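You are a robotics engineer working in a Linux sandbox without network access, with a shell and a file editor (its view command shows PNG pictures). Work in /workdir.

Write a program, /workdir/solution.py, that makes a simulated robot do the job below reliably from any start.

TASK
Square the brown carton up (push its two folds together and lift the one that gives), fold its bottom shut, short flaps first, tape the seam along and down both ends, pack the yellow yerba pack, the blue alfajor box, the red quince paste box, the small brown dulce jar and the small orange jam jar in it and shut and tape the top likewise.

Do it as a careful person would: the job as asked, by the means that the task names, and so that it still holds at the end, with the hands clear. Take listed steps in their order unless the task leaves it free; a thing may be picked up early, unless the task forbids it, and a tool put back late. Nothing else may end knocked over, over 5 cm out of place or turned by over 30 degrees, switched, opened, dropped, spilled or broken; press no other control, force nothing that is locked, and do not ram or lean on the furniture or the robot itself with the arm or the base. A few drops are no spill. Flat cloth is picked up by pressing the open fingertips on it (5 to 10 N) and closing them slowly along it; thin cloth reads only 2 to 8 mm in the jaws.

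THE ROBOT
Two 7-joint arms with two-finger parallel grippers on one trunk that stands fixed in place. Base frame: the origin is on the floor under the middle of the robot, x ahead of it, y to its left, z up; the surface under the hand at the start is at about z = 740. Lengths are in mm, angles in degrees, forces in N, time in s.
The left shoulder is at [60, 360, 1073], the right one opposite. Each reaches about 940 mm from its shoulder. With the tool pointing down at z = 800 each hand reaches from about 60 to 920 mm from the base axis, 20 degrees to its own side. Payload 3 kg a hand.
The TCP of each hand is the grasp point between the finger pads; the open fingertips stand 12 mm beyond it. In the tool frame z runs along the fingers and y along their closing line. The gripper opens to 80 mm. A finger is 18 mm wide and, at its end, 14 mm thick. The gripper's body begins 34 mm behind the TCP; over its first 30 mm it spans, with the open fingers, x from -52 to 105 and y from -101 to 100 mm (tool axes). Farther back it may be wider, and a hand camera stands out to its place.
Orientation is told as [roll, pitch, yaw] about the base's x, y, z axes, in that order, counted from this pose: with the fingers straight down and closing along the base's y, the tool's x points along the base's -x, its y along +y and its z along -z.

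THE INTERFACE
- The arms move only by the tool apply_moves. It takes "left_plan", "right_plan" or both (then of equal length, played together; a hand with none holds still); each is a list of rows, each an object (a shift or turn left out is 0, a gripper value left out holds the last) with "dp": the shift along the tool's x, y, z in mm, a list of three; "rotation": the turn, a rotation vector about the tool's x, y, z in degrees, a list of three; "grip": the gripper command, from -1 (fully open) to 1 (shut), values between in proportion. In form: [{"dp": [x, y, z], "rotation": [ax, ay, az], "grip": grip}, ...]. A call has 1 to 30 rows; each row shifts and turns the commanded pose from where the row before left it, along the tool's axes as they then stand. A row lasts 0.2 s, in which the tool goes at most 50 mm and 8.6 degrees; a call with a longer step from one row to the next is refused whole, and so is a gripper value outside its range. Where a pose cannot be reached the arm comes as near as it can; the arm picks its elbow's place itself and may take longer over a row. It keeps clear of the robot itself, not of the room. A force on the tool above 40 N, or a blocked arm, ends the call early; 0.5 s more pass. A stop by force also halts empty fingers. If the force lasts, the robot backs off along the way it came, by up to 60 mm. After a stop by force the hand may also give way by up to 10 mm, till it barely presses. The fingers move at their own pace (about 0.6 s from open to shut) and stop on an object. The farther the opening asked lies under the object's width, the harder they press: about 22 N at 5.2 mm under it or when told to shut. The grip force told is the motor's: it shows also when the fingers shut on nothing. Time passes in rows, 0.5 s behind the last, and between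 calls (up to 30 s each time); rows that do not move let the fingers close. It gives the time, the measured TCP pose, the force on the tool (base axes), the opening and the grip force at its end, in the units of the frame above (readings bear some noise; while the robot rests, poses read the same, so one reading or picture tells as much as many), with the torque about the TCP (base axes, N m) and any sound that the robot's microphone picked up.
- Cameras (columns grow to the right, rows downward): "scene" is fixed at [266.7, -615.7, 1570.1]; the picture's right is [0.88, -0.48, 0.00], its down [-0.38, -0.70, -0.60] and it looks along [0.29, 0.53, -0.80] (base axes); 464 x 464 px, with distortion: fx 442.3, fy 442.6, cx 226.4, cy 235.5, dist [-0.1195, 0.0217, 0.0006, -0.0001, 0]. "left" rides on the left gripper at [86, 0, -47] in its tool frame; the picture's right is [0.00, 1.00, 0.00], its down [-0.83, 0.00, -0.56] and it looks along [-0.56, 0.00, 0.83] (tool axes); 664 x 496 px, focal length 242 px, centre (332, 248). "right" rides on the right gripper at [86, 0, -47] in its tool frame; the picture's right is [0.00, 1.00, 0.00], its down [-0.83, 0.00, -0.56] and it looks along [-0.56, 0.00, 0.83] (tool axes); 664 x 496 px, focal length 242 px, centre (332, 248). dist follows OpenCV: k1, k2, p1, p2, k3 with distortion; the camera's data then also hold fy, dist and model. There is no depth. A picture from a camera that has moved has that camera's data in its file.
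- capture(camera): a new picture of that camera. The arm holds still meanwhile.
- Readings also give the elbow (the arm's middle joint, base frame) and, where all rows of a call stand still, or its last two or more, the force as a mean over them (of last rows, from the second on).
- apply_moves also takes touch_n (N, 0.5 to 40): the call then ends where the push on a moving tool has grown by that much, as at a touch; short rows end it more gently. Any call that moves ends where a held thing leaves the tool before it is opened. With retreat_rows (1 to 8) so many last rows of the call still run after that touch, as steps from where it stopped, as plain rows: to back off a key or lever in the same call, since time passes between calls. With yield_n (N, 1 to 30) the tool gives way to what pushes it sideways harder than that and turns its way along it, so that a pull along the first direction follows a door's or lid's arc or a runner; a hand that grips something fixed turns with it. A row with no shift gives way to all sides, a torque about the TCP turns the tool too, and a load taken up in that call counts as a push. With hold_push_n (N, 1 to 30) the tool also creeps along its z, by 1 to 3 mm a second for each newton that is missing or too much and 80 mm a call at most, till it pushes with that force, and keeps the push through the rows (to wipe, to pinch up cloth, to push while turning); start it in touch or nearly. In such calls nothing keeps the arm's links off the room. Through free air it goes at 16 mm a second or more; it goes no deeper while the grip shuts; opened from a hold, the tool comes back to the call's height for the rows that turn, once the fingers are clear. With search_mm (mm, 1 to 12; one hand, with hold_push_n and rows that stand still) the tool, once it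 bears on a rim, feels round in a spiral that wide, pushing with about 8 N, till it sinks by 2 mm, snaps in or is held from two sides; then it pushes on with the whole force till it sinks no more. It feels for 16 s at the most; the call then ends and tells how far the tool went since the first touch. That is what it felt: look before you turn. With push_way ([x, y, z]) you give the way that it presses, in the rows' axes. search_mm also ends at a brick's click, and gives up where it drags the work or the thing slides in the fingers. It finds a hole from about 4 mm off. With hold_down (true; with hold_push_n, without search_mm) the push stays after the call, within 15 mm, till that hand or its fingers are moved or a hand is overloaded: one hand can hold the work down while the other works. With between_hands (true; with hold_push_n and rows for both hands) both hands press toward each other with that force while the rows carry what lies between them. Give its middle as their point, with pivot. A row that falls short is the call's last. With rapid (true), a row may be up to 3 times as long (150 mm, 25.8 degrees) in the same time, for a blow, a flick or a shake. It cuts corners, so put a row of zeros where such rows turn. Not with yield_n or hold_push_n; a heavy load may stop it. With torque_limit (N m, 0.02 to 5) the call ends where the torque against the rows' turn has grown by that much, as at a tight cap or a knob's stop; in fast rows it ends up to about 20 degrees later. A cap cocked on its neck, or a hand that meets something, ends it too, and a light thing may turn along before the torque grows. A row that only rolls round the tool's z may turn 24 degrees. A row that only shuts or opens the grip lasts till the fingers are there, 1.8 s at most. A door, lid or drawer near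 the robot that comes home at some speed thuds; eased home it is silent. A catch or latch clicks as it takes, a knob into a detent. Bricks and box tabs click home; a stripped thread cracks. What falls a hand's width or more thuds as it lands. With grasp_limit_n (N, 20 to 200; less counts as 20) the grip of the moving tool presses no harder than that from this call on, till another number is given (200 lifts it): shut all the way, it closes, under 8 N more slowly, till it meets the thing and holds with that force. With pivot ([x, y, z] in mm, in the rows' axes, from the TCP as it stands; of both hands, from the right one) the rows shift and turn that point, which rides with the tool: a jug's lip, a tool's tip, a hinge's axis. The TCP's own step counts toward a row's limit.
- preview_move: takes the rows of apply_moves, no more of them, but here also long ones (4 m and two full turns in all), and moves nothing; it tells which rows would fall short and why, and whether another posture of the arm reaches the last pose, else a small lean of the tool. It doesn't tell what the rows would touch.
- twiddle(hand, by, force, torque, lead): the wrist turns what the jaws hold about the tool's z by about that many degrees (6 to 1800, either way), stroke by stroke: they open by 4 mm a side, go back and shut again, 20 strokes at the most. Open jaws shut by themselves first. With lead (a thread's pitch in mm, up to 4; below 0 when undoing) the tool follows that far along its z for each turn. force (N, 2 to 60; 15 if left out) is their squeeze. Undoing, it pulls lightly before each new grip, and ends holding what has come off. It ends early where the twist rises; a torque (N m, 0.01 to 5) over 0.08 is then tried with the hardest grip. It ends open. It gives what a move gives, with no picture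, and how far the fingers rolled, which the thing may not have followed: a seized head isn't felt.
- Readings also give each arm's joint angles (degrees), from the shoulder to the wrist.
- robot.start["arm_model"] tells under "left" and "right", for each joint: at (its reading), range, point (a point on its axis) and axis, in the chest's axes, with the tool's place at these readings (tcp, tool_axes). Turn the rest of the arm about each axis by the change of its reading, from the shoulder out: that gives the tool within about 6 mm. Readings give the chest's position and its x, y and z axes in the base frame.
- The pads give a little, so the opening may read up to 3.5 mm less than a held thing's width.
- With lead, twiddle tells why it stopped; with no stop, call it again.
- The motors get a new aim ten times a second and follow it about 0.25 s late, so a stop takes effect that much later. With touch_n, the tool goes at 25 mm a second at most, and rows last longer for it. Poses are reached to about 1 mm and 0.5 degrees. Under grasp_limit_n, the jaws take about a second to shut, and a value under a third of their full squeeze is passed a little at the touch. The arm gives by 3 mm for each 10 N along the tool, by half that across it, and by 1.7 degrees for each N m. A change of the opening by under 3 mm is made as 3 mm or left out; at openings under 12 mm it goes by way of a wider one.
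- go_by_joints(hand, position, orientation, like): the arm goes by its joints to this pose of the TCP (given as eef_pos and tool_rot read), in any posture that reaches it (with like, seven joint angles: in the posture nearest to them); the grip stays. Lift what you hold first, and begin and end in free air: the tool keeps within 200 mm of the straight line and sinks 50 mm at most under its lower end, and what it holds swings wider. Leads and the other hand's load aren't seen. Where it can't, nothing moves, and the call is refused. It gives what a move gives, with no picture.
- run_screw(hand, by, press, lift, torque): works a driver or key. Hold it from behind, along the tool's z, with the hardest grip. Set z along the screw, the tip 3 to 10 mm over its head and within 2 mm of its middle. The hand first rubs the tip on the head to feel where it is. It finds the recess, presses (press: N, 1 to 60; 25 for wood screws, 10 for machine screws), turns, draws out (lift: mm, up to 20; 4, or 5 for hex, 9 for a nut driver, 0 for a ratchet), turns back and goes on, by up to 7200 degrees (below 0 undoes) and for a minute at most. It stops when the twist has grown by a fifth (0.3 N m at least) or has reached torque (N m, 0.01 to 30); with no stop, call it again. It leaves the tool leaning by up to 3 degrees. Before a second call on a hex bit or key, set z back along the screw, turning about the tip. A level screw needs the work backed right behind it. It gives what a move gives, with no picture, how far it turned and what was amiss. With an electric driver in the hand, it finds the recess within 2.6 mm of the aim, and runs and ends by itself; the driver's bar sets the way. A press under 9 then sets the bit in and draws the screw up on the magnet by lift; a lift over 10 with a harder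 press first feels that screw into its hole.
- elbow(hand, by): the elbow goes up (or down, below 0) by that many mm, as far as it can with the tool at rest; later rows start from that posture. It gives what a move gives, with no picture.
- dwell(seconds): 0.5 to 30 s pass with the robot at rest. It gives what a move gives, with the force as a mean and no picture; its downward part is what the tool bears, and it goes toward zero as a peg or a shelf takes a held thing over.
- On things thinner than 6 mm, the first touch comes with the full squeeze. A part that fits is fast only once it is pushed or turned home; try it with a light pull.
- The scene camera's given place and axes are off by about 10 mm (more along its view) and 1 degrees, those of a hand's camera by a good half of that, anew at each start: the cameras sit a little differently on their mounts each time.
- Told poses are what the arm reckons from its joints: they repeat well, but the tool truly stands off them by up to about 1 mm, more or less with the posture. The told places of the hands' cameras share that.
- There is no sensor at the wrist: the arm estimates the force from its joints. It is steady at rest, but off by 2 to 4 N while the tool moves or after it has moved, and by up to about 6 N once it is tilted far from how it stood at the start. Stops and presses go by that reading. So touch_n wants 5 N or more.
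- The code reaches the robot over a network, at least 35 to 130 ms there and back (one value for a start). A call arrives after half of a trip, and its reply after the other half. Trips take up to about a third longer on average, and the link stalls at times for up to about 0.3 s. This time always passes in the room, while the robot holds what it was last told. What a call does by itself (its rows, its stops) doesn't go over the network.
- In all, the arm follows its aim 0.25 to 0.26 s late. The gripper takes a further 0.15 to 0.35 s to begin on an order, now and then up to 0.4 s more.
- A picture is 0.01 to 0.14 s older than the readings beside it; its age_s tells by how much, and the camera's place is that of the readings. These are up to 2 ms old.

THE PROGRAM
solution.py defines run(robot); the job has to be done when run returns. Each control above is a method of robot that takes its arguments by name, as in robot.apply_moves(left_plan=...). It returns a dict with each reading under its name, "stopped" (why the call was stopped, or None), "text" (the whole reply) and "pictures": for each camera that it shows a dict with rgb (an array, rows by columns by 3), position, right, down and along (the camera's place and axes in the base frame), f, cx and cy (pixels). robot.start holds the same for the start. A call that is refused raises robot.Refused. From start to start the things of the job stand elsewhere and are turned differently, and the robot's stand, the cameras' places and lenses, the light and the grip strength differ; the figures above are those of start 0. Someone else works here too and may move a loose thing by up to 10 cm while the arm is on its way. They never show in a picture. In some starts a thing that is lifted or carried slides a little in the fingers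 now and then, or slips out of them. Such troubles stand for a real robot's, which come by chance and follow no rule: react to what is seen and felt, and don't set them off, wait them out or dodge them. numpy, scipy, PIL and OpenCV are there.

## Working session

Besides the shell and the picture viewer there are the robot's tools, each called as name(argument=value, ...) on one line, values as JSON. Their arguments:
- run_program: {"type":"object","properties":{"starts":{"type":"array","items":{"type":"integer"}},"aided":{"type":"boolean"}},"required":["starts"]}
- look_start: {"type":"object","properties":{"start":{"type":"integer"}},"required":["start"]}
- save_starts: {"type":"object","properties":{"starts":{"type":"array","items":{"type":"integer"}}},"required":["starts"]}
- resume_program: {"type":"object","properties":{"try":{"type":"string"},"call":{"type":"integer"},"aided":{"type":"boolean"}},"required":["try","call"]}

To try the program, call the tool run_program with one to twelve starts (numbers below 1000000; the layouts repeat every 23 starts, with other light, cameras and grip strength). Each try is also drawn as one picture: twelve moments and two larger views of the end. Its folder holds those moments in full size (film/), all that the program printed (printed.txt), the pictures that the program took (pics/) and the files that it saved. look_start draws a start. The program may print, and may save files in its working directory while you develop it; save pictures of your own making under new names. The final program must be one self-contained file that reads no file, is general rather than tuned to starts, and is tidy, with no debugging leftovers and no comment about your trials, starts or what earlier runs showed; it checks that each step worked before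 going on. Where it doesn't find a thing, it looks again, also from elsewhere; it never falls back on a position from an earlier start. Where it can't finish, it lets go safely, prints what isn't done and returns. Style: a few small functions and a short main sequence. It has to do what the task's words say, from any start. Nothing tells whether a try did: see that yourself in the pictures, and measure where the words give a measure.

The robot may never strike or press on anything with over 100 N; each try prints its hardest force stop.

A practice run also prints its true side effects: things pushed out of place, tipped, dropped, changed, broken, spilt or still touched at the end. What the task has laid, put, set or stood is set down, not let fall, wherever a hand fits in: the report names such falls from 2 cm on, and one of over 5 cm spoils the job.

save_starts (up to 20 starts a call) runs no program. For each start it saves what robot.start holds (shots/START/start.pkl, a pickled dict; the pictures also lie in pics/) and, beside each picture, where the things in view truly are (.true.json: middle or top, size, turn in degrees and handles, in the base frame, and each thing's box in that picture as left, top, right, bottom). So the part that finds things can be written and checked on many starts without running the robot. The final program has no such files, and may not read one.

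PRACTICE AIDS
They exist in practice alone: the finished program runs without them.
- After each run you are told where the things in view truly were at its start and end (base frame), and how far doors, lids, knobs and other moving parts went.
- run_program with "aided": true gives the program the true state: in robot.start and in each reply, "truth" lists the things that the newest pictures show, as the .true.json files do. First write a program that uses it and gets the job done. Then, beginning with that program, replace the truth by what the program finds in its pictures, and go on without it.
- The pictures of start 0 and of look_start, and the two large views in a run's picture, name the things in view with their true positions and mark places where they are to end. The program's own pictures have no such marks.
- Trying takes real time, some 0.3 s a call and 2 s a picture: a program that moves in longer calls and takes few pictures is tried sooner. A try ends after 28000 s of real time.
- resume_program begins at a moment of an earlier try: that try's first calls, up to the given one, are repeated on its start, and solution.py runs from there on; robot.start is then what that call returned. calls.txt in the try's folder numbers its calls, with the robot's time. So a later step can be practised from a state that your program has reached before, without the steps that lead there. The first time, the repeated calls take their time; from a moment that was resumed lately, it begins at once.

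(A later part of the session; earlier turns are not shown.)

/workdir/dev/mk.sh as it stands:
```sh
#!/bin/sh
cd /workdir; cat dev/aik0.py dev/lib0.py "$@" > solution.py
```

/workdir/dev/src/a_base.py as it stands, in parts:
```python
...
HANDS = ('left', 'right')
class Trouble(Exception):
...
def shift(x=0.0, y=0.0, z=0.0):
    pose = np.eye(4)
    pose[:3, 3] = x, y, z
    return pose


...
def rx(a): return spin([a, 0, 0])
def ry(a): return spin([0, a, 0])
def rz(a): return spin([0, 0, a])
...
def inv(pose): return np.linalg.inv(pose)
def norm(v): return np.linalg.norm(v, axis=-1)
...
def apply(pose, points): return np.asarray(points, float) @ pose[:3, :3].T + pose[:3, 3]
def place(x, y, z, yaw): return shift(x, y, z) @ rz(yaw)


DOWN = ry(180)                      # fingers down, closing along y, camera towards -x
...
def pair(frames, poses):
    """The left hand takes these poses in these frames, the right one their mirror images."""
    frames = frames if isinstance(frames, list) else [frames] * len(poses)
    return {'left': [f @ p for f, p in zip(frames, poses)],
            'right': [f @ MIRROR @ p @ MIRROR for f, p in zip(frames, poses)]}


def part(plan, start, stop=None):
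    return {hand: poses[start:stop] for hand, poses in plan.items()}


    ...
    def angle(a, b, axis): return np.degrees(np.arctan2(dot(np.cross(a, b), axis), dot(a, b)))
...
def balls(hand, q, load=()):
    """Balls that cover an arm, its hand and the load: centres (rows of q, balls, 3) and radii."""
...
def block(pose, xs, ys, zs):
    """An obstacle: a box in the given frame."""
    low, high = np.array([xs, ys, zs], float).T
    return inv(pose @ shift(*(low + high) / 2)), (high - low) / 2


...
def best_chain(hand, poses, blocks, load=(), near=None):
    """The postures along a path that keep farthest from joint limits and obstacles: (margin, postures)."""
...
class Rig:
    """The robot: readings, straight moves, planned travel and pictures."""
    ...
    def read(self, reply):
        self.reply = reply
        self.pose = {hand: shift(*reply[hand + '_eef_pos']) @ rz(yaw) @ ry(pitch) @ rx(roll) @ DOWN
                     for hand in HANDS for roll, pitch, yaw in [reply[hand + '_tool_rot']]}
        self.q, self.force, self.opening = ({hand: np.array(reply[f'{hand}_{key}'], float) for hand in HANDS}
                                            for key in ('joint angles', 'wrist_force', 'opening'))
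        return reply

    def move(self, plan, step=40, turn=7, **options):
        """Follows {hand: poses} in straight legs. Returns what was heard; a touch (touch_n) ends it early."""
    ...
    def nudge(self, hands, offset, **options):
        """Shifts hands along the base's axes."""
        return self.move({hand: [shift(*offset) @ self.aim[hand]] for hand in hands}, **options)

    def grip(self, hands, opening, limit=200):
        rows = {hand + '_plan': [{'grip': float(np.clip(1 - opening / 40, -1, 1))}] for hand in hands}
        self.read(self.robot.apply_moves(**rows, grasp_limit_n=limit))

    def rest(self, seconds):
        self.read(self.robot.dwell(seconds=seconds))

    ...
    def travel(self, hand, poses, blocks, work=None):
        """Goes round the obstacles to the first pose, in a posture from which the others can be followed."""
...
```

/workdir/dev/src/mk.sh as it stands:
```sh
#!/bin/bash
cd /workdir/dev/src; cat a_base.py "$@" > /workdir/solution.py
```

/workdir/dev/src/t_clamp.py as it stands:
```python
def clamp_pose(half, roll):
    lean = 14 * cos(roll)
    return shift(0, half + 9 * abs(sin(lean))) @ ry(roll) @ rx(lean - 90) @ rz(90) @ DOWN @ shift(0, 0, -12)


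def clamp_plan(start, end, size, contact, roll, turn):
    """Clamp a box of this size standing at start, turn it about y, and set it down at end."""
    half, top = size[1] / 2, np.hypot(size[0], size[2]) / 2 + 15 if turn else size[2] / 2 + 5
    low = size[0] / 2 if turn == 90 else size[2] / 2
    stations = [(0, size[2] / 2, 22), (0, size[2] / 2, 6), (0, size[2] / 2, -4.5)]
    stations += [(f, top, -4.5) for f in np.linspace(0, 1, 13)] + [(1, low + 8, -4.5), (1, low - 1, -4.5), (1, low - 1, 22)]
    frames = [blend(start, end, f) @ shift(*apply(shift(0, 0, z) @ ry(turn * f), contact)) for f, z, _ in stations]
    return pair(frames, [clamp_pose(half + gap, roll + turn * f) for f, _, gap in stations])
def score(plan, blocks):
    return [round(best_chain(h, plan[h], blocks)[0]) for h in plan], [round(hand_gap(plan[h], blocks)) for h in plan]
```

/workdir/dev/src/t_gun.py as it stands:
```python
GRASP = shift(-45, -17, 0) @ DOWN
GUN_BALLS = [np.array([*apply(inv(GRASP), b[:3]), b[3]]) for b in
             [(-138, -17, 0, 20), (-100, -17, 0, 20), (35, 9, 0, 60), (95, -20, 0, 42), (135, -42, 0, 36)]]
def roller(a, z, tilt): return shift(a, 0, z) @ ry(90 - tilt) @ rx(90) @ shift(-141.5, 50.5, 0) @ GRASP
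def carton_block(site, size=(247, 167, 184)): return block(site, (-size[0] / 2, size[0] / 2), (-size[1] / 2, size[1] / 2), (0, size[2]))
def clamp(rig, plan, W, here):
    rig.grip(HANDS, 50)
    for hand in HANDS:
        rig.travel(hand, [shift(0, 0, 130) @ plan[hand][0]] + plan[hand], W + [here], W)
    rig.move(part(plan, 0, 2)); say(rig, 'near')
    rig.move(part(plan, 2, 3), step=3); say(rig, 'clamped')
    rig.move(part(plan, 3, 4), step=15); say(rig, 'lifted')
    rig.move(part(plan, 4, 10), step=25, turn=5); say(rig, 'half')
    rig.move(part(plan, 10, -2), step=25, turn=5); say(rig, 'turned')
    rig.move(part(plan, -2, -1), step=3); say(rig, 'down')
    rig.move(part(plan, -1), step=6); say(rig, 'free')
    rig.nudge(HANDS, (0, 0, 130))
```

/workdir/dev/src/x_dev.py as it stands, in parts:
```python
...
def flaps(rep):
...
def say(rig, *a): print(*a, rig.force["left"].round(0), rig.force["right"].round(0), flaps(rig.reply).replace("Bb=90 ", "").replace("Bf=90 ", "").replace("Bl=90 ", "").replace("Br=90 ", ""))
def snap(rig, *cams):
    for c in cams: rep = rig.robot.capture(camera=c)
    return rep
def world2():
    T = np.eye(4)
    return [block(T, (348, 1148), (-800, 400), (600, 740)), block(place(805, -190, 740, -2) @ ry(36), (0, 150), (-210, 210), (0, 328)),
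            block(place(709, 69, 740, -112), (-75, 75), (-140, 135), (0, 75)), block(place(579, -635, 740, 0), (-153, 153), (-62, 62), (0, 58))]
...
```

View /workdir/dev/a.png

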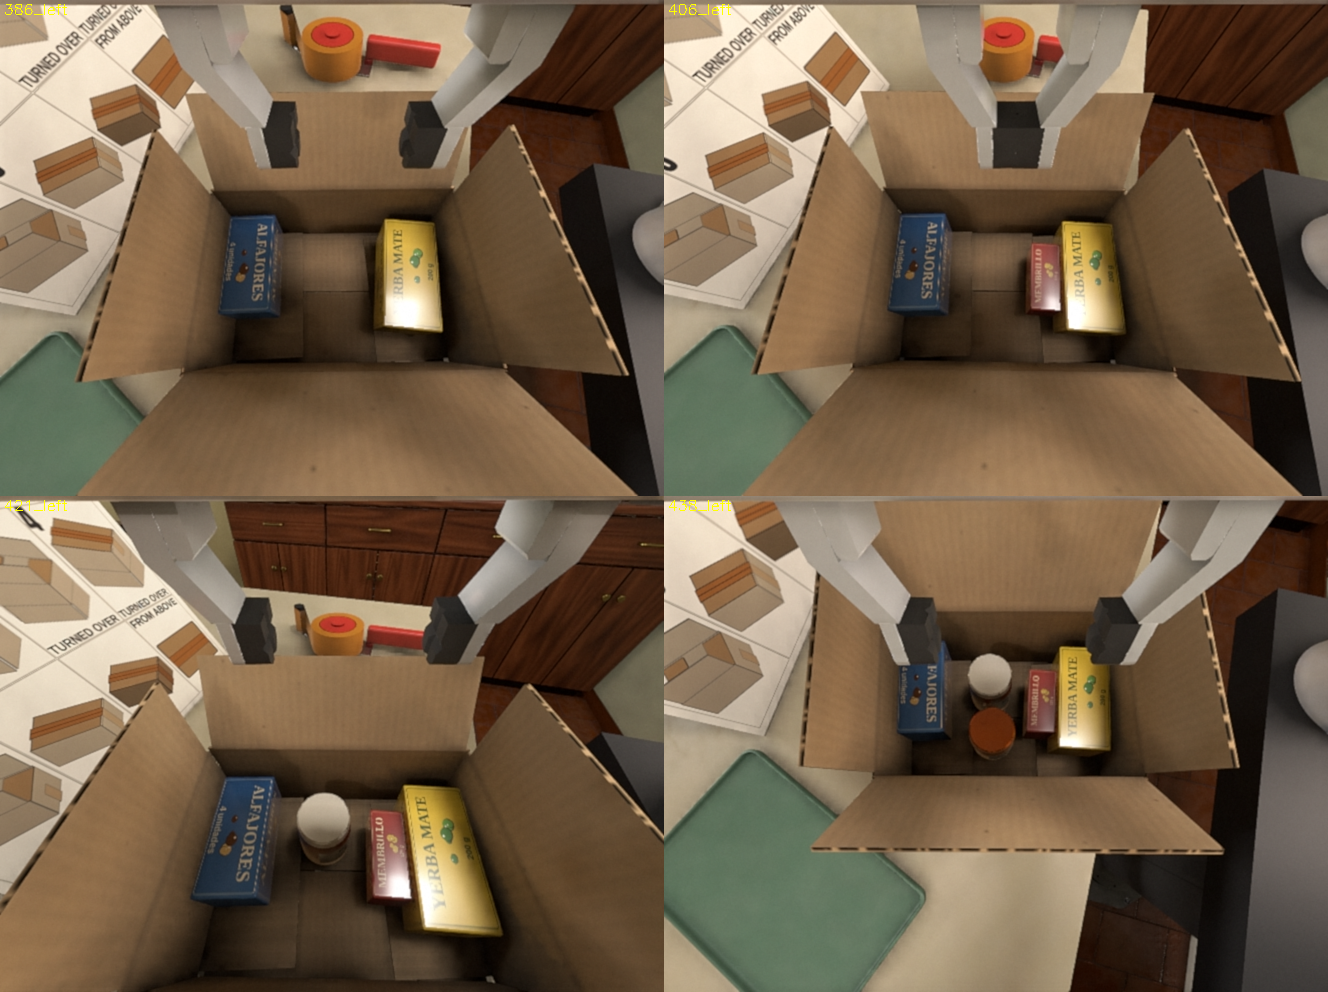

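```bash
cd /workdir/dev/src; cat > t_top.py <<'E'
def on_flap(half, hinge, r, angle, across=0):
    """A point on the outside of the flap hinged at y = half, folded in by the angle."""
    return shift(across, half, hinge) @ rx(angle) @ shift(0, 2, r) @ rx(-angle)
def end_push(r, angle, lean, cam, hinge, across=0):
    """The inner finger of the open hand on a short flap (frame: y towards that end, camera towards x = cam)."""
    return on_flap(121.5, hinge, r, angle, across) @ rx(-lean) @ rz(90 + 90 * cam) @ DOWN @ shift(0, 0, -11) @ rz(90 + 90 * cam) @ shift(0, 50, 0) @ rz(-90 - 90 * cam)
def side_push(r, angle, hinge, lean=30):
    k = np.clip((angle - 30) / 60, 0, 1)
    return on_flap(81.75, hinge, r, angle) @ rx(-lean) @ rz(-90) @ DOWN @ shift(9 - 16 * k, 0, -11)
def bridge(r, angle, cam, hinge, across=50, pitch=22):
    """The outer finger of the open hand on a short flap, the other one reaching over the middle."""
    return on_flap(121.5, hinge, r, angle, across * cam) @ shift(0, -41 - 6 * angle / 90, 0) @ rz(90 + 90 * cam) @ ry(pitch) @ DOWN @ shift(8, 0, -11)
def arms_gap(chains):
    n = max(len(c) for c in chains.values()); P = {}
    for h, c in chains.items(): P[h] = balls(h, c[np.linspace(0, len(c) - 1, n).round().astype(int)])
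    return (norm(P['left'][0][:, :, None] - P['right'][0][:, None]) - P['left'][1][:, None] - P['right'][1]).min()
E
cat > /tmp/t1.py <<'E'
for f in ('a_base','x_dev','t_clamp','t_top'): exec(open(f+'.py').read())
W=world2()
print(apply(end_push(50,90,30,1,99),[[0,50,11],[0,-50,11],[86,0,-47]]).round(), apply(bridge(73,90,1,99),[[0,47,11],[0,-47,11],[86,0,-47]]).round())
def ev(plan):
    r={h:best_chain(h,plan[h],W) for h in plan}
    return [round(r[h][0]) for h in HANDS], (round(arms_gap({h:r[h][1] for h in r})) if min(r[h][0] for h in r)>-90 else None)
for x,y,yaw in ((504,-200,15),(600,-150,15),(480,-220,20)):
    site=place(x,y,740,yaw); print(x,y,yaw)
    ends={1:site@rz(-90),-1:site@rz(90)}
    for far in HANDS:
        near=HANDS[far=='left']
        for c1 in (1,-1):
            for c2 in (1,-1):
                plan={far:[ends[1]@end_push(55,a,30,c1,99) for a in (-25,0,45,100)],near:[ends[-1]@end_push(55,a,30,c2,99) for a in (-25,0,45,100)]}
                print('  pre far',far,c1,c2,ev(plan),end='')
        print()
    for H in HANDS:
        P=HANDS[H=='left']; B=1 if H=='left' else -1
        for e in (1,-1):   # end of P's flap
            plan={H:[ends[-e]@bridge(73,a,B*e,99) for a in (50,90)],P:[ends[e]@end_push(45,92,45,B*e,99,45*B*e)]*2}
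            a=ev(plan)
            plan={H:plan[H][-1:]*4,P:[site@rz(0 if B<0 else 180)@side_push(52,a,103) for a in (-45,0,30,60)]}
            print('  hold',H,e,a,ev(plan),end='')
    print()
E
python3 /tmp/t1.py
```

```text
[[ -0.  72. 101.]
 [  0. 158.  51.]
 [ 86. 144. 126.]] [[ 57. -46. 104.]
 [ 57.  48. 104.]
 [115.   1. 190.]]
504 -200 15
  pre far left 1 1 ([-99, 5], None)  pre far left 1 -1 ([-99, 5], None)  pre far left -1 1 ([-99, 5], None)  pre far left -1 -1 ([-99, 5], None)
  pre far right 1 1 ([37, 22], 24)  pre far right 1 -1 ([37, 22], 24)  pre far right -1 1 ([37, 22], 24)  pre far right -1 -1 ([37, 22], 24)
  hold left 1 ([41, 32], -86) ([41, 36], -15)  hold left -1 ([37, -99], None) ([41, 36], -13)  hold right 1 ([-99, 30], None) ([45, 34], -8)  hold right -1 ([51, 35], 29) ([45, 35], -8)
600 -150 15
  pre far left 1 1 ([-99, 22], None)  pre far left 1 -1 ([-99, 22], None)  pre far left -1 1 ([-99, 22], None)  pre far left -1 -1 ([-99, 22], None)
  pre far right 1 1 ([57, -99], None)  pre far right 1 -1 ([49, -99], None)  pre far right -1 1 ([57, -99], None)  pre far right -1 -1 ([49, -99], None)
  hold left 1 ([30, -99], None) ([30, 56], -8)  hold left -1 ([23, 11], 29) ([29, 56], -8)  hold right 1 ([-99, 51], None) ([54, 56], -8)  hold right -1 ([61, 56], 29) ([54, 56], -8)
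480 -220 20
  pre far left 1 1 ([-99, 0], None)  pre far left 1 -1 ([-99, 0], None)  pre far left -1 1 ([-99, 0], None)  pre far left -1 -1 ([-99, 0], None)
  pre far right 1 1 ([22, 36], 46)  pre far right 1 -1 ([22, 36], 46)  pre far right -1 1 ([22, 31], 39)  pre far right -1 -1 ([22, 31], 39)
  hold left 1 ([40, 42], -79) ([40, 33], -19)  hold left -1 ([37, 2], 29) ([40, 33], -17)  hold right 1 ([0, 26], 29) ([37, 28], -8)  hold right -1 ([28, 29], 29) ([37, 29], -8)
```

```bash
cd /workdir/dev/src; cat > e21i.py <<'E'
def run(robot):
    rig = Rig(robot); W = world2(); W.pop(2); site = place(504, -200.5, 740, 15); C = [block(site, (-124, 124), (-128, 128), (0, 184))]
    far, near = site @ rz(-90), site @ rz(90)
    st = [(-18, -35, 30), (0, -35, 30), (20, -25, 30), (40, 10, 35), (55, 45, 40), (75, 45, 40), (88, 45, 40)]
    plan = {'right': [far @ bridge(70 + 3 * max(a, 0) / 90, a, 1, 99, 50, 12) for a, _, _ in st],
            'left': [near @ end_push(60 - 15 * max(a, 0) / 90, a + max(a - 40, 0) * 0.15, lean, 1, 99, y) for a, y, lean in st]}
    for h in plan: plan[h].insert(0, shift(0, 0, 70) @ plan[h][0])
    print(score(plan, W))
    rig.nudge(['left'], (-60, 150, 60)); rig.grip(HANDS, 80)
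    for h in ('right', 'left'): rig.travel(h, plan[h], W + C, W)
    rig.move(part(plan, 1, 2), step=20)
    for k in range(2, 8): rig.move(part(plan, k, k + 1), step=7); say(rig, 'short', k)
    snap(rig, 'right', 'scene')
    rig.move({'left': [near @ end_push(30, 80, 40, 1, 99, 45), near @ end_push(-20, 80, 40, 1, 130, 45), near @ end_push(-40, 80, 40, 1, 230, 45)]}, step=10); say(rig, 'let go')
    A = [site @ side_push(68, a, 103, 35) for a in (-50, -30, -10, 10, 30, 50)]
    A.insert(0, shift(0, 20, 90) @ A[0])
    rig.grip(['left'], 50); rig.travel('left', A, W + C, W)
    for p in A[1:]: rig.move({'left': [p]}, step=8); say(rig, 'A')
    snap(rig, 'right', 'scene')
    rig.move({'right': [site @ shift(0, -25, 60) @ inv(site) @ rig.aim['right'], site @ shift(0, -120, 130) @ inv(site) @ rig.aim['right']]}, step=12); say(rig, 'out')
    rig.move({'left': [site @ side_push(r, a, 103, 35) for r, a in ((60, 70), (50, 85), (48, 95))]}, step=8); say(rig, 'A shut')
    B = [site @ rz(180) @ side_push(r, a, 103, 35) for r, a in ((68, -50), (68, -30), (68, 0), (68, 30), (58, 60), (50, 85), (48, 95))]
    rig.grip(['right'], 50); rig.move({'right': [shift(0, 0, 90) @ B[0]]})
    for p in B: rig.move({'right': [p]}, step=8); say(rig, 'B')
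    rig.rest(10)
    rig.move(pair(site, [side_push(48, a, 103, 35) for a in (70, 50, 30)] + [shift(0, 60, 100) @ side_push(58, 20, 103, 35)]), step=12); say(rig, 'free')
    print(flaps(snap(rig, 'left', 'scene')))
E
./mk.sh x_dev.py t_clamp.py t_gun.py t_top.py e21i.py
```

```text
(no output)
```

resume_program(try="runs/045_start2", call=372, aided=true)

```text
start 2: the program crashed; ended at 707 s after 7 calls; force stops 0; side effects: none; picture: runs/046_start2/film.png
truly, at the start (base frame, mm): brown carton middle [560.0, -235.0, 742.0], turned -90.0 degrees; yellow yerba pack middle [721.0, 64.0, 775.0], turned -112.0 degrees; brown carton inside top [515.0, -235.0, 823.0], turned -90.0 degrees; blue alfajor box middle [806.0, 29.0, 771.0], turned -112.0 degrees; red quince paste box middle [596.0, 115.0, 767.0], turned -112.0 degrees; small brown dulce jar middle [671.0, 140.0, 779.0], turned -112.0 degrees; small orange jam jar middle [632.0, 44.0, 779.0], turned -112.0 degrees; brown carton front bottom flap middle [469.0, -235.0, 742.0], turned to 0.0 degrees (shut 90.0, open 0.0); brown carton left bottom flap middle [473.0, -195.0, 748.0], turned to 0.0 degrees (shut 90.0, open 0.0); brown carton back bottom flap middle [469.0, -395.0, 751.0], turned to 0.0 degrees (shut 90.0, open 0.0); brown carton left wall middle [560.0, -195.0, 748.0], turned to 2.0 degrees (shut 90.0, open 0.0); brown carton back wall middle [560.0, -395.0, 751.0], turned to 178.0 degrees (shut 90.0, open 0.0); brown carton front top flap middle [651.0, -235.0, 742.0], turned to 0.0 degrees (shut 90.0, open 0.0); brown carton left top flap middle [647.0, -195.0, 748.0], turned to 0.0 degrees (shut 90.0, open 0.0); brown carton back top flap middle [651.0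, -395.0, 751.0], turned to 0.0 degrees (shut 90.0, open 0.0); green parts tray middle [709.0, 69.0, 746.0], turned -112.0 degrees
truly, at the end (base frame, mm): brown carton middle [480.0, -122.0, 792.0], turned 15.0 degrees; yellow yerba pack middle [422.0, -228.0, 777.0], turned -78.0 degrees; blue alfajor box middle [601.0, -199.0, 773.0], turned 106.0 degrees; red quince paste box middle [464.0, -218.0, 769.0], turned -79.0 degrees; small brown dulce jar middle [527.0, -225.0, 777.0], turned -75.0 degrees; small orange jam jar middle [509.0, -167.0, 777.0], turned -75.0 degrees; brown carton back top flap middle [533.0, -300.0, 877.0], turned to -32.2 degrees (shut 90.0, open 0.0); brown carton front top flap middle [475.0, -101.0, 878.0], turned to -31.3 degrees (shut 90.0, open 0.0); brown carton right top flap middle [622.0, -169.0, 880.0], turned to -0.7 degrees (shut 90.0, open 0.0); brown carton back wall middle [528.0, -279.0, 792.0], turned to 92.4 degrees (shut 90.0, open 0.0); brown carton left top flap middle [385.0, -231.0, 880.0], turned to -1.3 degrees (shut 90.0, open 0.0); brown carton right wall middle [622.0, -170.0, 792.0], turned to 87.6 degrees (shut 90.0, open 0.0); brown carton back bottom flap middle [517.0, -239.0, 742.0], turned to 90.0 degrees (shut 90.0, open 0.0); brown carton left wall middle [386.0, -231.0, 792.0], turned to 87.6 degrees (shut 90.0, open 0.0); brown carton front bottom flap middle [491.0, -161.0, 742.0], turned to 90.0 degrees (shut 90.0, open 0.0); brown carton right bottom flap middle [583.0, -181.0, 745.0], turned to 89.7 degrees (shut 90.0, open 0.0)
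truly, parts that move: brown carton front bottom flap turns from 90 (shut) to 0 (open) degrees: 0 at the start, 0 to 90.1 on the way, 90 at the end; brown carton left bottom flap turns from 90 (shut) to 0 (open) degrees: 0 at the start, 0 to 89.9 on the way, 89.7 at the end; brown carton back bottom flap turns from 90 (shut) to 0 (open) degrees: 0 at the start, 0 to 90.1 on the way, 90 at the end; brown carton left wall turns from 90 (shut) to 0 (open) degrees: 2 at the start, 2 to 87.6 on the way, 87.6 at the end; brown carton back wall turns from 90 (shut) to 0 (open) degrees: 178 at the start, 92.4 to 178 on the way, 92.4 at the end; brown carton front top flap turns from 90 (shut) to 0 (open) degrees: 0 at the start, -31.5 to 0 on the way, -31.3 at the end; brown carton left top flap turns from 90 (shut) to 0 (open) degrees: 0 at the start, -2.3 to 0.1 on the way, -1.3 at the end; brown carton back top flap turns from 90 (shut) to 0 (open) degrees: 0 at the start, -32.4 to 0 on the way, -32.2 at the end
([32, 43], [106, 36])
Traceback (most recent call last):
  File "solution.py", line 377, in run
    for h in ('right', 'left'): rig.travel(h, plan[h], W + C, W)
                                ~~~~~~~~~~^^^^^^^^^^^^^^^^^^^^^^
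  File "solution.py", line 282, in travel
    raise Trouble(f'the {hand} arm finds no free way')
<run_path>.Trouble: the right arm finds no free way
```

```bash
cd /workdir/dev/src; sed -i "s/for h in ('right', 'left'): rig.travel/for h in HANDS: rig.travel/" e21i.py; ./mk.sh x_dev.py t_clamp.py t_gun.py t_top.py e21i.py
```

```text
(no output)
```

resume_program(try="runs/045_start2", call=372, aided=true)

```text
start 2: the program crashed; ended at 728 s after 16 calls; force stops 0; side effects: encomienda back top is still touched; encomienda right top is still touched; picture: runs/047_start2/film.png
truly, at the start (base frame, mm): brown carton middle [560.0, -235.0, 742.0], turned -90.0 degrees; yellow yerba pack middle [721.0, 64.0, 775.0], turned -112.0 degrees; brown carton inside top [515.0, -235.0, 823.0], turned -90.0 degrees; blue alfajor box middle [806.0, 29.0, 771.0], turned -112.0 degrees; red quince paste box middle [596.0, 115.0, 767.0], turned -112.0 degrees; small brown dulce jar middle [671.0, 140.0, 779.0], turned -112.0 degrees; small orange jam jar middle [632.0, 44.0, 779.0], turned -112.0 degrees; brown carton front bottom flap middle [469.0, -235.0, 742.0], turned to 0.0 degrees (shut 90.0, open 0.0); brown carton left bottom flap middle [473.0, -195.0, 748.0], turned to 0.0 degrees (shut 90.0, open 0.0); brown carton back bottom flap middle [469.0, -395.0, 751.0], turned to 0.0 degrees (shut 90.0, open 0.0); brown carton left wall middle [560.0, -195.0, 748.0], turned to 2.0 degrees (shut 90.0, open 0.0); brown carton back wall middle [560.0, -395.0, 751.0], turned to 178.0 degrees (shut 90.0, open 0.0); brown carton front top flap middle [651.0, -235.0, 742.0], turned to 0.0 degrees (shut 90.0, open 0.0); brown carton left top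 flap middle [647.0, -195.0, 748.0], turned to 0.0 degrees (shut 90.0, open 0.0); brown carton back top flap middle [651.0, -395.0, 751.0], turned to 0.0 degrees (shut 90.0, open 0.0); green parts tray middle [709.0, 69.0, 746.0], turned -112.0 degrees
truly, at the end (base frame, mm): brown carton middle [494.0, -95.0, 792.0], turned 2.0 degrees; yellow yerba pack middle [414.0, -186.0, 777.0], turned -91.0 degrees; brown carton inside top [497.0, -176.0, 748.0], turned 2.0 degrees; blue alfajor box middle [596.0, -195.0, 773.0], turned 94.0 degrees; red quince paste box middle [458.0, -186.0, 769.0], turned -91.0 degrees; small brown dulce jar middle [518.0, -206.0, 777.0], turned -87.0 degrees; small orange jam jar middle [513.0, -145.0, 777.0], turned -87.0 degrees; brown carton back top flap middle [508.0, -291.0, 866.0], turned to -55.7 degrees (shut 90.0, open 0.0); brown carton back wall middle [507.0, -258.0, 792.0], turned to 92.4 degrees (shut 90.0, open 0.0); brown carton right top flap middle [582.0, -175.0, 845.0], turned to 81.9 degrees (shut 90.0, open 0.0); brown carton left top flap middle [411.0, -179.0, 864.0], turned to 52.5 degrees (shut 90.0, open 0.0); brown carton back bottom flap middle [505.0, -217.0, 742.0], turned to 90.0 degrees (shut 90.0, open 0.0); brown carton left wall middle [379.0, -181.0, 792.0], turned to 87.6 degrees (shut 90.0, open 0.0); brown carton right wall middle [622.0, -171.0, 792.0], turned to 87.6 degrees (shut 90.0, open 0.0); brown carton right bottom flap middle [582.0, -175.0, 745.0], turned to 89.7 degrees (shut 90.0, open 0.0); brown carton front bottom flap middle [496.0, -135.0, 742.0], turned to 90.0 degrees (shut 90.0, open 0.0)
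truly, parts that move: brown carton front bottom flap turns from 90 (shut) to 0 (open) degrees: 0 at the start, 0 to 90 on the way, 90 at the end; brown carton left bottom flap turns from 90 (shut) to 0 (open) degrees: 0 at the start, 0 to 89.7 on the way, 89.7 at the end; brown carton back bottom flap turns from 90 (shut) to 0 (open) degrees: 0 at the start, 0 to 90 on the way, 90 at the end; brown carton left wall turns from 90 (shut) to 0 (open) degrees: 2 at the start, 2 to 87.6 on the way, 87.6 at the end; brown carton back wall turns from 90 (shut) to 0 (open) degrees: 178 at the start, 92.4 to 178 on the way, 92.4 at the end; brown carton front top flap turns from 90 (shut) to 0 (open) degrees: 0 at the start, -31.3 to 0 on the way, -31.3 at the end; brown carton left top flap turns from 90 (shut) to 0 (open) degrees: 0 at the start, -1.3 to 102 on the way, 52.5 at the end; brown carton back top flap turns from 90 (shut) to 0 (open) degrees: 0 at the start, -55.7 to 0 on the way, -55.7 at the end
([32, 43], [106, 36])
short 2 [-2. -0.  1.] [ 4.  2. -2.] C[480, -122, 792] y15 t90 I[501, -201, 748] Tb=-32 Tf=-31 Tl=4 Tr=2 w=88
short 3 [-5. -2.  3.] [6. 2. 0.] C[481, -118, 792] y13 t90 I[499, -198, 748] Tb=-32 Tf=-31 Tl=21 Tr=21 w=88
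short 4 [-4. -5.  6.] [6. 2. 2.] C[493, -96, 792] y3 t90 Tb=-32 Tf=-31 Tl=40 Tr=36 w=88
short 5 [-3. -3.  8.] [4. 1. 3.] C[494, -95, 792] y2 t90 Tb=-32 Tf=-31 Tl=52 Tr=52 w=88
short 6 [-0. -2. 10.] [5. 4. 8.] C[494, -95, 792] y2 t90 Tb=-38 Tl=81 Tr=72 w=88
short 7 [ 3. -3. 11.] [ 5.  3. 18.] C[494, -95, 792] y2 t90 Tb=-56 Tl=102 Tr=82 w=88
Traceback (most recent call last):
  File "solution.py", line 381, in run
    rig.move({'left': [near @ end_push(30, 80, 40, 1, 99, 45), near @ end_push(-20, 80, 40, 1, 130, 45), near @ end_push(-40, 80, 40, 1, 230, 45)]}, step=10); say(rig, 'let go')
    ~~~~~~~~^^^^^^^^^^^^^^^^^^^^^^^^^^^^^^^^^^^^^^^^^^^^^^^^^^^^^^^^^^^^^^^^^^^^^^^^^^^^^^^^^^^^^^^^^^^^^^^^^^^^^^^^^^^^^^^^^^^^^^^^^^^^^^^^^^^^^^^^^^^^^^^^^
  File "solution.py", line 230, in move
    raise Trouble(reply['stopped'] or 'an arm fell short of its aim')
<run_path>.Trouble: an arm fell short of its aim
```

```bash
cd /workdir/dev/src; ls -la; cat mk.sh; cat a_base.py
```

```text
total 88
drwxr-xr-x 2 agent agent  4096 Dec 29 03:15 .
drwxr-xr-x 3 agent agent  4096 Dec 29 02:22 ..
-rw-r--r-- 1 agent agent 13907 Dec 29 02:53 a_base.py
-rw-r--r-- 1 agent agent   977 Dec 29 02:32 e21a.py
-rw-r--r-- 1 agent agent   718 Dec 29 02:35 e21b.py
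-rw-r--r-- 1 agent agent   313 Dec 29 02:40 e21c.py
-rw-r--r-- 1 agent agent   951 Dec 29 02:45 e21d.py
-rw-r--r-- 1 agent agent   770 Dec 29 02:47 e21e.py
-rw-r--r-- 1 agent agent  1009 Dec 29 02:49 e21f.py
-rw-r--r-- 1 agent agent   199 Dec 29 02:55 e21g.py
-rw-r--r-- 1 agent agent   639 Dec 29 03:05 e21h.py
-rw-r--r-- 1 agent agent  2148 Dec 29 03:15 e21i.py
-rwxr-xr-x 1 agent agent    75 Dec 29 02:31 mk.sh
-rw-r--r-- 1 agent agent  1022 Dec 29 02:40 t_clamp.py
-rw-r--r-- 1 agent agent  1070 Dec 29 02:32 t_gun.py
-rw-r--r-- 1 agent agent  5144 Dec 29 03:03 t_pack.py
-rw-r--r-- 1 agent agent  1329 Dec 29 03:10 t_top.py
-rw-r--r-- 1 agent agent  1533 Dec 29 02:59 x_dev.py
#!/bin/bash
cd /workdir/dev/src; cat a_base.py "$@" > /workdir/solution.py
import cv2
import numpy as np
from scipy.optimize import least_squares
from scipy.spatial.transform import Rotation

HANDS = ('left', 'right')


class Trouble(Exception):
    """A step did not work."""


# ---------------------------------------------------------------- poses (4 x 4, mm and degrees)

def shift(x=0.0, y=0.0, z=0.0):
    pose = np.eye(4)
    pose[:3, 3] = x, y, z
    return pose


def spin(vector):
    pose = np.eye(4)
    pose[:3, :3] = Rotation.from_rotvec(vector, degrees=True).as_matrix()
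    return pose


def rx(a): return spin([a, 0, 0])
def ry(a): return spin([0, a, 0])
def rz(a): return spin([0, 0, a])
def sin(a): return np.sin(np.radians(a))
def cos(a): return np.cos(np.radians(a))
def inv(pose): return np.linalg.inv(pose)
def norm(v): return np.linalg.norm(v, axis=-1)
def unit(v): return v / norm(v)[..., None]
def dot(a, b): return (a * b).sum(-1)
def wrap(a, period=360): return (a + period / 2) % period - period / 2
def heading(pose): return np.degrees(np.arctan2(pose[1, 0], pose[0, 0]))
def rotvec(pose): return Rotation.from_matrix(pose[:3, :3]).as_rotvec(degrees=True)
def apply(pose, points): return np.asarray(points, float) @ pose[:3, :3].T + pose[:3, 3]
def place(x, y, z, yaw): return shift(x, y, z) @ rz(yaw)


DOWN = ry(180)                      # fingers down, closing along y, camera towards -x
MIRROR = np.diag([1.0, -1.0, 1.0, 1.0])


def blend(a, b, f):
    pose = a @ spin(f * rotvec(inv(a) @ b))
    pose[:3, 3] = a[:3, 3] + f * (b[:3, 3] - a[:3, 3])
    return pose


def refine(plan, step, turn):
    """Splits the legs of a plan {hand: poses} evenly, for all its hands alike."""
    out = {hand: [poses[0]] for hand, poses in plan.items()}
    for k in range(1, len(next(iter(plan.values())))):
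        legs = [inv(poses[k - 1]) @ poses[k] for poses in plan.values()]
        n = int(max(max(norm(leg[:3, 3]) / step, norm(rotvec(leg)) / turn) for leg in legs)) + 1
        for hand, poses in plan.items():
            out[hand] += [blend(poses[k - 1], poses[k], i / n) for i in range(1, n + 1)]
    return out


def pair(frames, poses):
    """The left hand takes these poses in these frames, the right one their mirror images."""
    frames = frames if isinstance(frames, list) else [frames] * len(poses)
    return {'left': [f @ p for f, p in zip(frames, poses)],
            'right': [f @ MIRROR @ p @ MIRROR for f, p in zip(frames, poses)]}


def part(plan, start, stop=None):
    return {hand: poses[start:stop] for hand, poses in plan.items()}


# ---------------------------------------------------------------- the arms

SHOULDER = np.array([60.0, -360.0, 1073.0])         # of the right arm; the left is its mirror image
LOW = np.array([-164, -99, -164, 6, -164, -33, -209.0])
HIGH = np.array([164, 99, 164, 174, 164, 179, 119.0])
HAND_BALLS = np.array([[0, y, z, 24] for y in (-78, -39, 0, 39, 78) for z in (-57, -85)]
                      + [[0, y, -8, 18] for y in (-40, 0, 40)]
                      + [[86, 0, -70, 21], [50, 0, -88, 14], [-35, 0, -62, 18], [44, -44, -125, 30],
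                         [0, 0, -135, 45], [0, 0, -170, 46], [0, 0, -207, 50]], float)


def sided(hand, pose):
    return MIRROR @ pose @ MIRROR if hand == 'left' else pose


def links(hand, q):
    """Elbows, wrists and tool poses for rows of joint angles."""
    def turned(axes, angles): return Rotation.from_euler(axes, angles, degrees=True).as_matrix()
    upper = turned('ZYZ', q[:, :3])
    elbow = SHOULDER + upper @ [82.5, 0, 316]
    fore = upper @ turned('Y', q[:, 3:4])
    wrist = elbow + fore @ [-82.5, 0, 384]
    head = fore @ turned('ZY', q[:, 4:6])
    tool = np.tile(np.eye(4), (len(q), 1, 1))
    tool[:, :3, :3], tool[:, :3, 3] = head @ turned('Z', q[:, 6:]), wrist + head @ [-88, 0, 207]
    side = [1, -1, 1] if hand == 'left' else 1
    return elbow * side, wrist * side, sided(hand, tool)


def postures(hand, pose):
    """The joint angles that reach a pose, for many values of the last joint."""
    def angle(a, b, axis): return np.degrees(np.arctan2(dot(np.cross(a, b), axis), dot(a, b)))
    x, y, z, p = sided(hand, pose)[:3].T
    q7 = np.arange(LOW[6] + 1, HIGH[6], 4.0)
    offset = np.outer(cos(q7), x) - np.outer(sin(q7), y)
    a6 = np.cross(z, offset)
    reach = p - 207 * z + 88 * offset - SHOULDER
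    r, upper, fore = norm(reach), np.hypot(316, 82.5), np.hypot(384, 82.5)
    bend1, bend2 = np.arctan2(82.5, 316), np.arctan2(82.5, 384)
    found = []
    with np.errstate(invalid='ignore'):
        q4 = 180 + np.degrees(bend1 + bend2 - np.arccos((upper ** 2 + fore ** 2 - r ** 2) / (2 * upper * fore)))
        along = unit(reach - a6 * dot(reach, a6)[:, None])
        c = np.cos(np.arccos((fore ** 2 + r ** 2 - upper ** 2) / (2 * fore * r)) + bend2) * r / dot(reach, along)
        for sign in (1, -1):
            a5 = along * c[:, None] + sign * np.cross(a6, along) * np.sqrt(1 - c * c)[:, None]
            a4 = unit(np.cross(reach, a5))
            a3 = a5 * cos(q4)[:, None] - np.cross(a4, a5) * sin(q4)[:, None]
            for front in (1, -1):
                q1 = np.degrees(np.arctan2(front * a3[:, 1], front * a3[:, 0]))
                a2 = np.column_stack([-sin(q1), cos(q1), 0 * q1])
                found.append(np.column_stack([q1, front * np.degrees(np.arccos(a3[:, 2])), angle(a2, a4, a3), q4,
                                              angle(a4, a6, a5), angle(a5, z[None], a6), q7]))
        q = np.vstack(found)
        return q[((q > LOW) & (q < HIGH)).all(1) & (np.abs(q[:, 0]) < 115)]


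def balls(hand, q, load=()):
    """Balls that cover an arm, its hand and the load: centres (rows of q, balls, 3) and radii."""
    elbow, wrist, tool = links(hand, q)
    local = np.vstack([HAND_BALLS, *load])
    on_hand = np.einsum('nij,bj->nbi', tool[:, :3, :3], local[:, :3]) + tool[:, None, :3, 3]
    on_arm = np.stack([wrist + (elbow - wrist) * f for f in np.linspace(0, 1, 6)], 1)
    return np.concatenate([on_hand, on_arm], 1), np.concatenate([local[:, 3], np.full(6, 70.0)])


def block(pose, xs, ys, zs):
    """An obstacle: a box in the given frame."""
    low, high = np.array([xs, ys, zs], float).T
    return inv(pose @ shift(*(low + high) / 2)), (high - low) / 2


def clearance(points, radii, blocks):
    """The least gap between each row of balls and the obstacles."""
    gap = np.full(points.shape[:-2], 1e3)
    for to_local, half in blocks:
        d = np.abs(apply(to_local, points)) - half
        gap = np.minimum(gap, (norm(np.maximum(d, 0)) + np.minimum(d.max(-1), 0) - radii).min(-1))
    return gap


BODY = [block(np.eye(4), (-200, 130), (-250, 250), (0, 1100)), block(np.eye(4), (-200, 140), (-450, 450), (0, 950))]


def best_chain(hand, poses, blocks, load=(), near=None):
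    """The postures along a path that keep farthest from joint limits and obstacles: (margin, postures)."""
    rows = []
    for pose in refine({hand: poses}, 90, 15)[hand]:
        q = postures(hand, pose)
        if not len(q):
            return -99, None
        points, radii = balls(hand, q, load)
        arm = clearance(points[:, -6:], radii[-6:], blocks + BODY)
        merit = np.minimum.reduce([np.minimum(q - LOW, HIGH - q).min(1), q[:, 3] - 35, arm, (points[:, -1, 2] - 1000) / 4])
        state = np.column_stack([q[:, 3:], points[:, -1] / 4])
        cost = 0.02 * np.abs(q[:, :3]).sum(1) + (1400 - points[:, -1, 2]) / 60 - 0.1 * merit
        if rows:
            _, last, last_merit, last_cost, _ = rows[-1]
            jump = np.abs(state[:, None] - last[None]).max(2)
            through = np.where(jump < 30, np.minimum(last_merit[None], merit[:, None]), -99)
            total = last_cost[None] + cost[:, None] + 0.1 * jump
            back = (np.minimum(through, 25) - 0.02 * total).argmax(1)
            merit, cost = through[np.arange(len(q)), back], total[np.arange(len(q)), back]
        else:
            back = np.zeros(len(q), int)
            cost = cost + (0 if near is None else 0.2 * np.abs(q - near).max(1))
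        rows.append((q, state, merit, cost, back))
    k = (np.minimum(rows[-1][2], 25) - 0.02 * rows[-1][3]).argmax()
    margin, chain = rows[-1][2][k], []
    for q, _, _, _, back in rows[::-1]:
        chain.insert(0, q[k])
        k = back[k]
    return margin, np.array(chain)


def hand_gap(poses, blocks, load=()):
    local = np.vstack([HAND_BALLS, *load])
    return clearance(np.array([apply(p, local[:, :3]) for p in poses]), local[:, 3], blocks).min()


class Rig:
    """The robot: readings, straight moves, planned travel and pictures."""

    def __init__(self, robot):
        self.robot = robot
        self.load = {hand: () for hand in HANDS}
        self.mount = {hand: np.eye(4) for hand in HANDS}
        self.read(robot.start)
        self.aim = dict(self.pose)

    def read(self, reply):
        self.reply = reply
        self.pose = {hand: shift(*reply[hand + '_eef_pos']) @ rz(yaw) @ ry(pitch) @ rx(roll) @ DOWN
                     for hand in HANDS for roll, pitch, yaw in [reply[hand + '_tool_rot']]}
        self.q, self.force, self.opening = ({hand: np.array(reply[f'{hand}_{key}'], float) for hand in HANDS}
                                            for key in ('joint angles', 'wrist_force', 'opening'))
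        return reply

    def move(self, plan, step=40, turn=7, **options):
        """Follows {hand: poses} in straight legs. Returns what was heard; a touch (touch_n) ends it early."""
        path = refine({hand: [self.aim[hand], *poses] for hand, poses in plan.items()}, step, turn)
        heard = ''
        for k in range(0, len(next(iter(path.values()))) - 1, 30):
            rows = {}
            for hand, poses in part(path, k, k + 31).items():
                legs = [inv(a) @ b for a, b in zip(poses, poses[1:])]
                rows[hand + '_plan'] = [{'dp': leg[:3, 3].tolist(), 'rotation': rotvec(leg).tolist()} for leg in legs]
                self.aim[hand] = poses[-1]
            reply = self.read(self.robot.apply_moves(**rows, **options))
            heard += ''.join(line for line in reply['text'].splitlines() if line.startswith('heard'))
            errors = [inv(self.aim[hand]) @ self.pose[hand] for hand in plan]
            if reply['stopped'] or any(norm(e[:3, 3]) > 18 or norm(rotvec(e)) > 8 for e in errors):
                self.aim.update({hand: self.pose[hand] for hand in plan})
                if 'touch_n' in options and reply['stopped']:
                    break
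                raise Trouble(reply['stopped'] or 'an arm fell short of its aim')
        return heard

    def nudge(self, hands, offset, **options):
        """Shifts hands along the base's axes."""
        return self.move({hand: [shift(*offset) @ self.aim[hand]] for hand in hands}, **options)

    def grip(self, hands, opening, limit=200):
        rows = {hand + '_plan': [{'grip': float(np.clip(1 - opening / 40, -1, 1))}] for hand in hands}
        self.read(self.robot.apply_moves(**rows, grasp_limit_n=limit))

    def rest(self, seconds):
        self.read(self.robot.dwell(seconds=seconds))

    def room(self, hand, q, blocks):
        """The least gap to obstacles, the trunk and the other arm, for rows of joint angles."""
        other = HANDS[hand == 'left']
        points, radii = balls(hand, q, self.load[hand])
        others, sizes = balls(other, self.q[other][None], self.load[other])
        between = norm(points[:, :, None] - others[0]) - radii[:, None] - sizes
        return np.minimum(clearance(points, radii, blocks + BODY), between.min((1, 2)))

    def route(self, hand, goal, blocks, rng):
        """Joint angles along a free way to the goal, or None."""
        start = self.q[hand]
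        ends = self.room(hand, np.array([start, goal]), blocks)
        for attempt in range(600):
            fractions = [[], [0.5], [0.25, 0.75]][min(attempt, 1 + attempt % 2)]
            vias = [np.clip(start + (goal - start) * f + rng.normal(0, 6 + attempt / 15, 7), LOW + 8, HIGH - 8) for f in fractions]
            stops = [start, *vias, goal]
            way = np.vstack([np.linspace(a, b, int(np.abs(b - a).max() / 2.5) + 2)[1:] for a, b in zip(stops, stops[1:])])
            gone = [np.abs(way - end).max(1) for end in (start, goal)]
            need = np.minimum.reduce([ends[0] - 3 + gone[0] / 2, ends[1] - 3 + gone[1] / 2, np.full(len(way), 35.0)])
            if (self.room(hand, way, blocks) > need).all():
                return np.vstack([np.linspace(a, b, int(np.abs(b - a).max() / 35) + 2)[1:] for a, b in zip(stops, stops[1:])])

    def travel(self, hand, poses, blocks, work=None):
        """Goes round the obstacles to the first pose, in a posture from which the others can be followed."""
        margin, chain = best_chain(hand, poses, blocks if work is None else work, self.load[hand], self.q[hand])
        if margin < -5:
            raise Trouble(f'a place is out of the {hand} arm\'s reach')
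        rng = np.random.default_rng(0)
        for _ in range(4):
            way = self.route(hand, chain[0], blocks, rng)
            if way is None:
                break
            try:
                for q, pose in zip(way, links(hand, way)[2]):
                    self.hop(hand, pose, q)
                return
            except self.robot.Refused:
                continue
        raise Trouble(f'the {hand} arm finds no free way')

    def hop(self, hand, pose, q):
        r = (pose @ DOWN)[:3, :3]
        yaw = np.degrees(np.arctan2(r[1, 0], r[0, 0]))
        r = rz(-yaw)[:3, :3] @ r
        angles = [np.degrees(np.arctan2(-r[1, 2], r[1, 1])), np.degrees(np.arctan2(-r[2, 0], r[0, 0])), yaw]
        reply = self.read(self.robot.go_by_joints(hand=hand, position=pose[:3, 3].tolist(),
                                                  orientation=[float(a) for a in angles], like=q.tolist()))
        self.aim[hand] = self.pose[hand] if reply['stopped'] else pose
        if reply['stopped']:
            raise Trouble(reply['stopped'])
```

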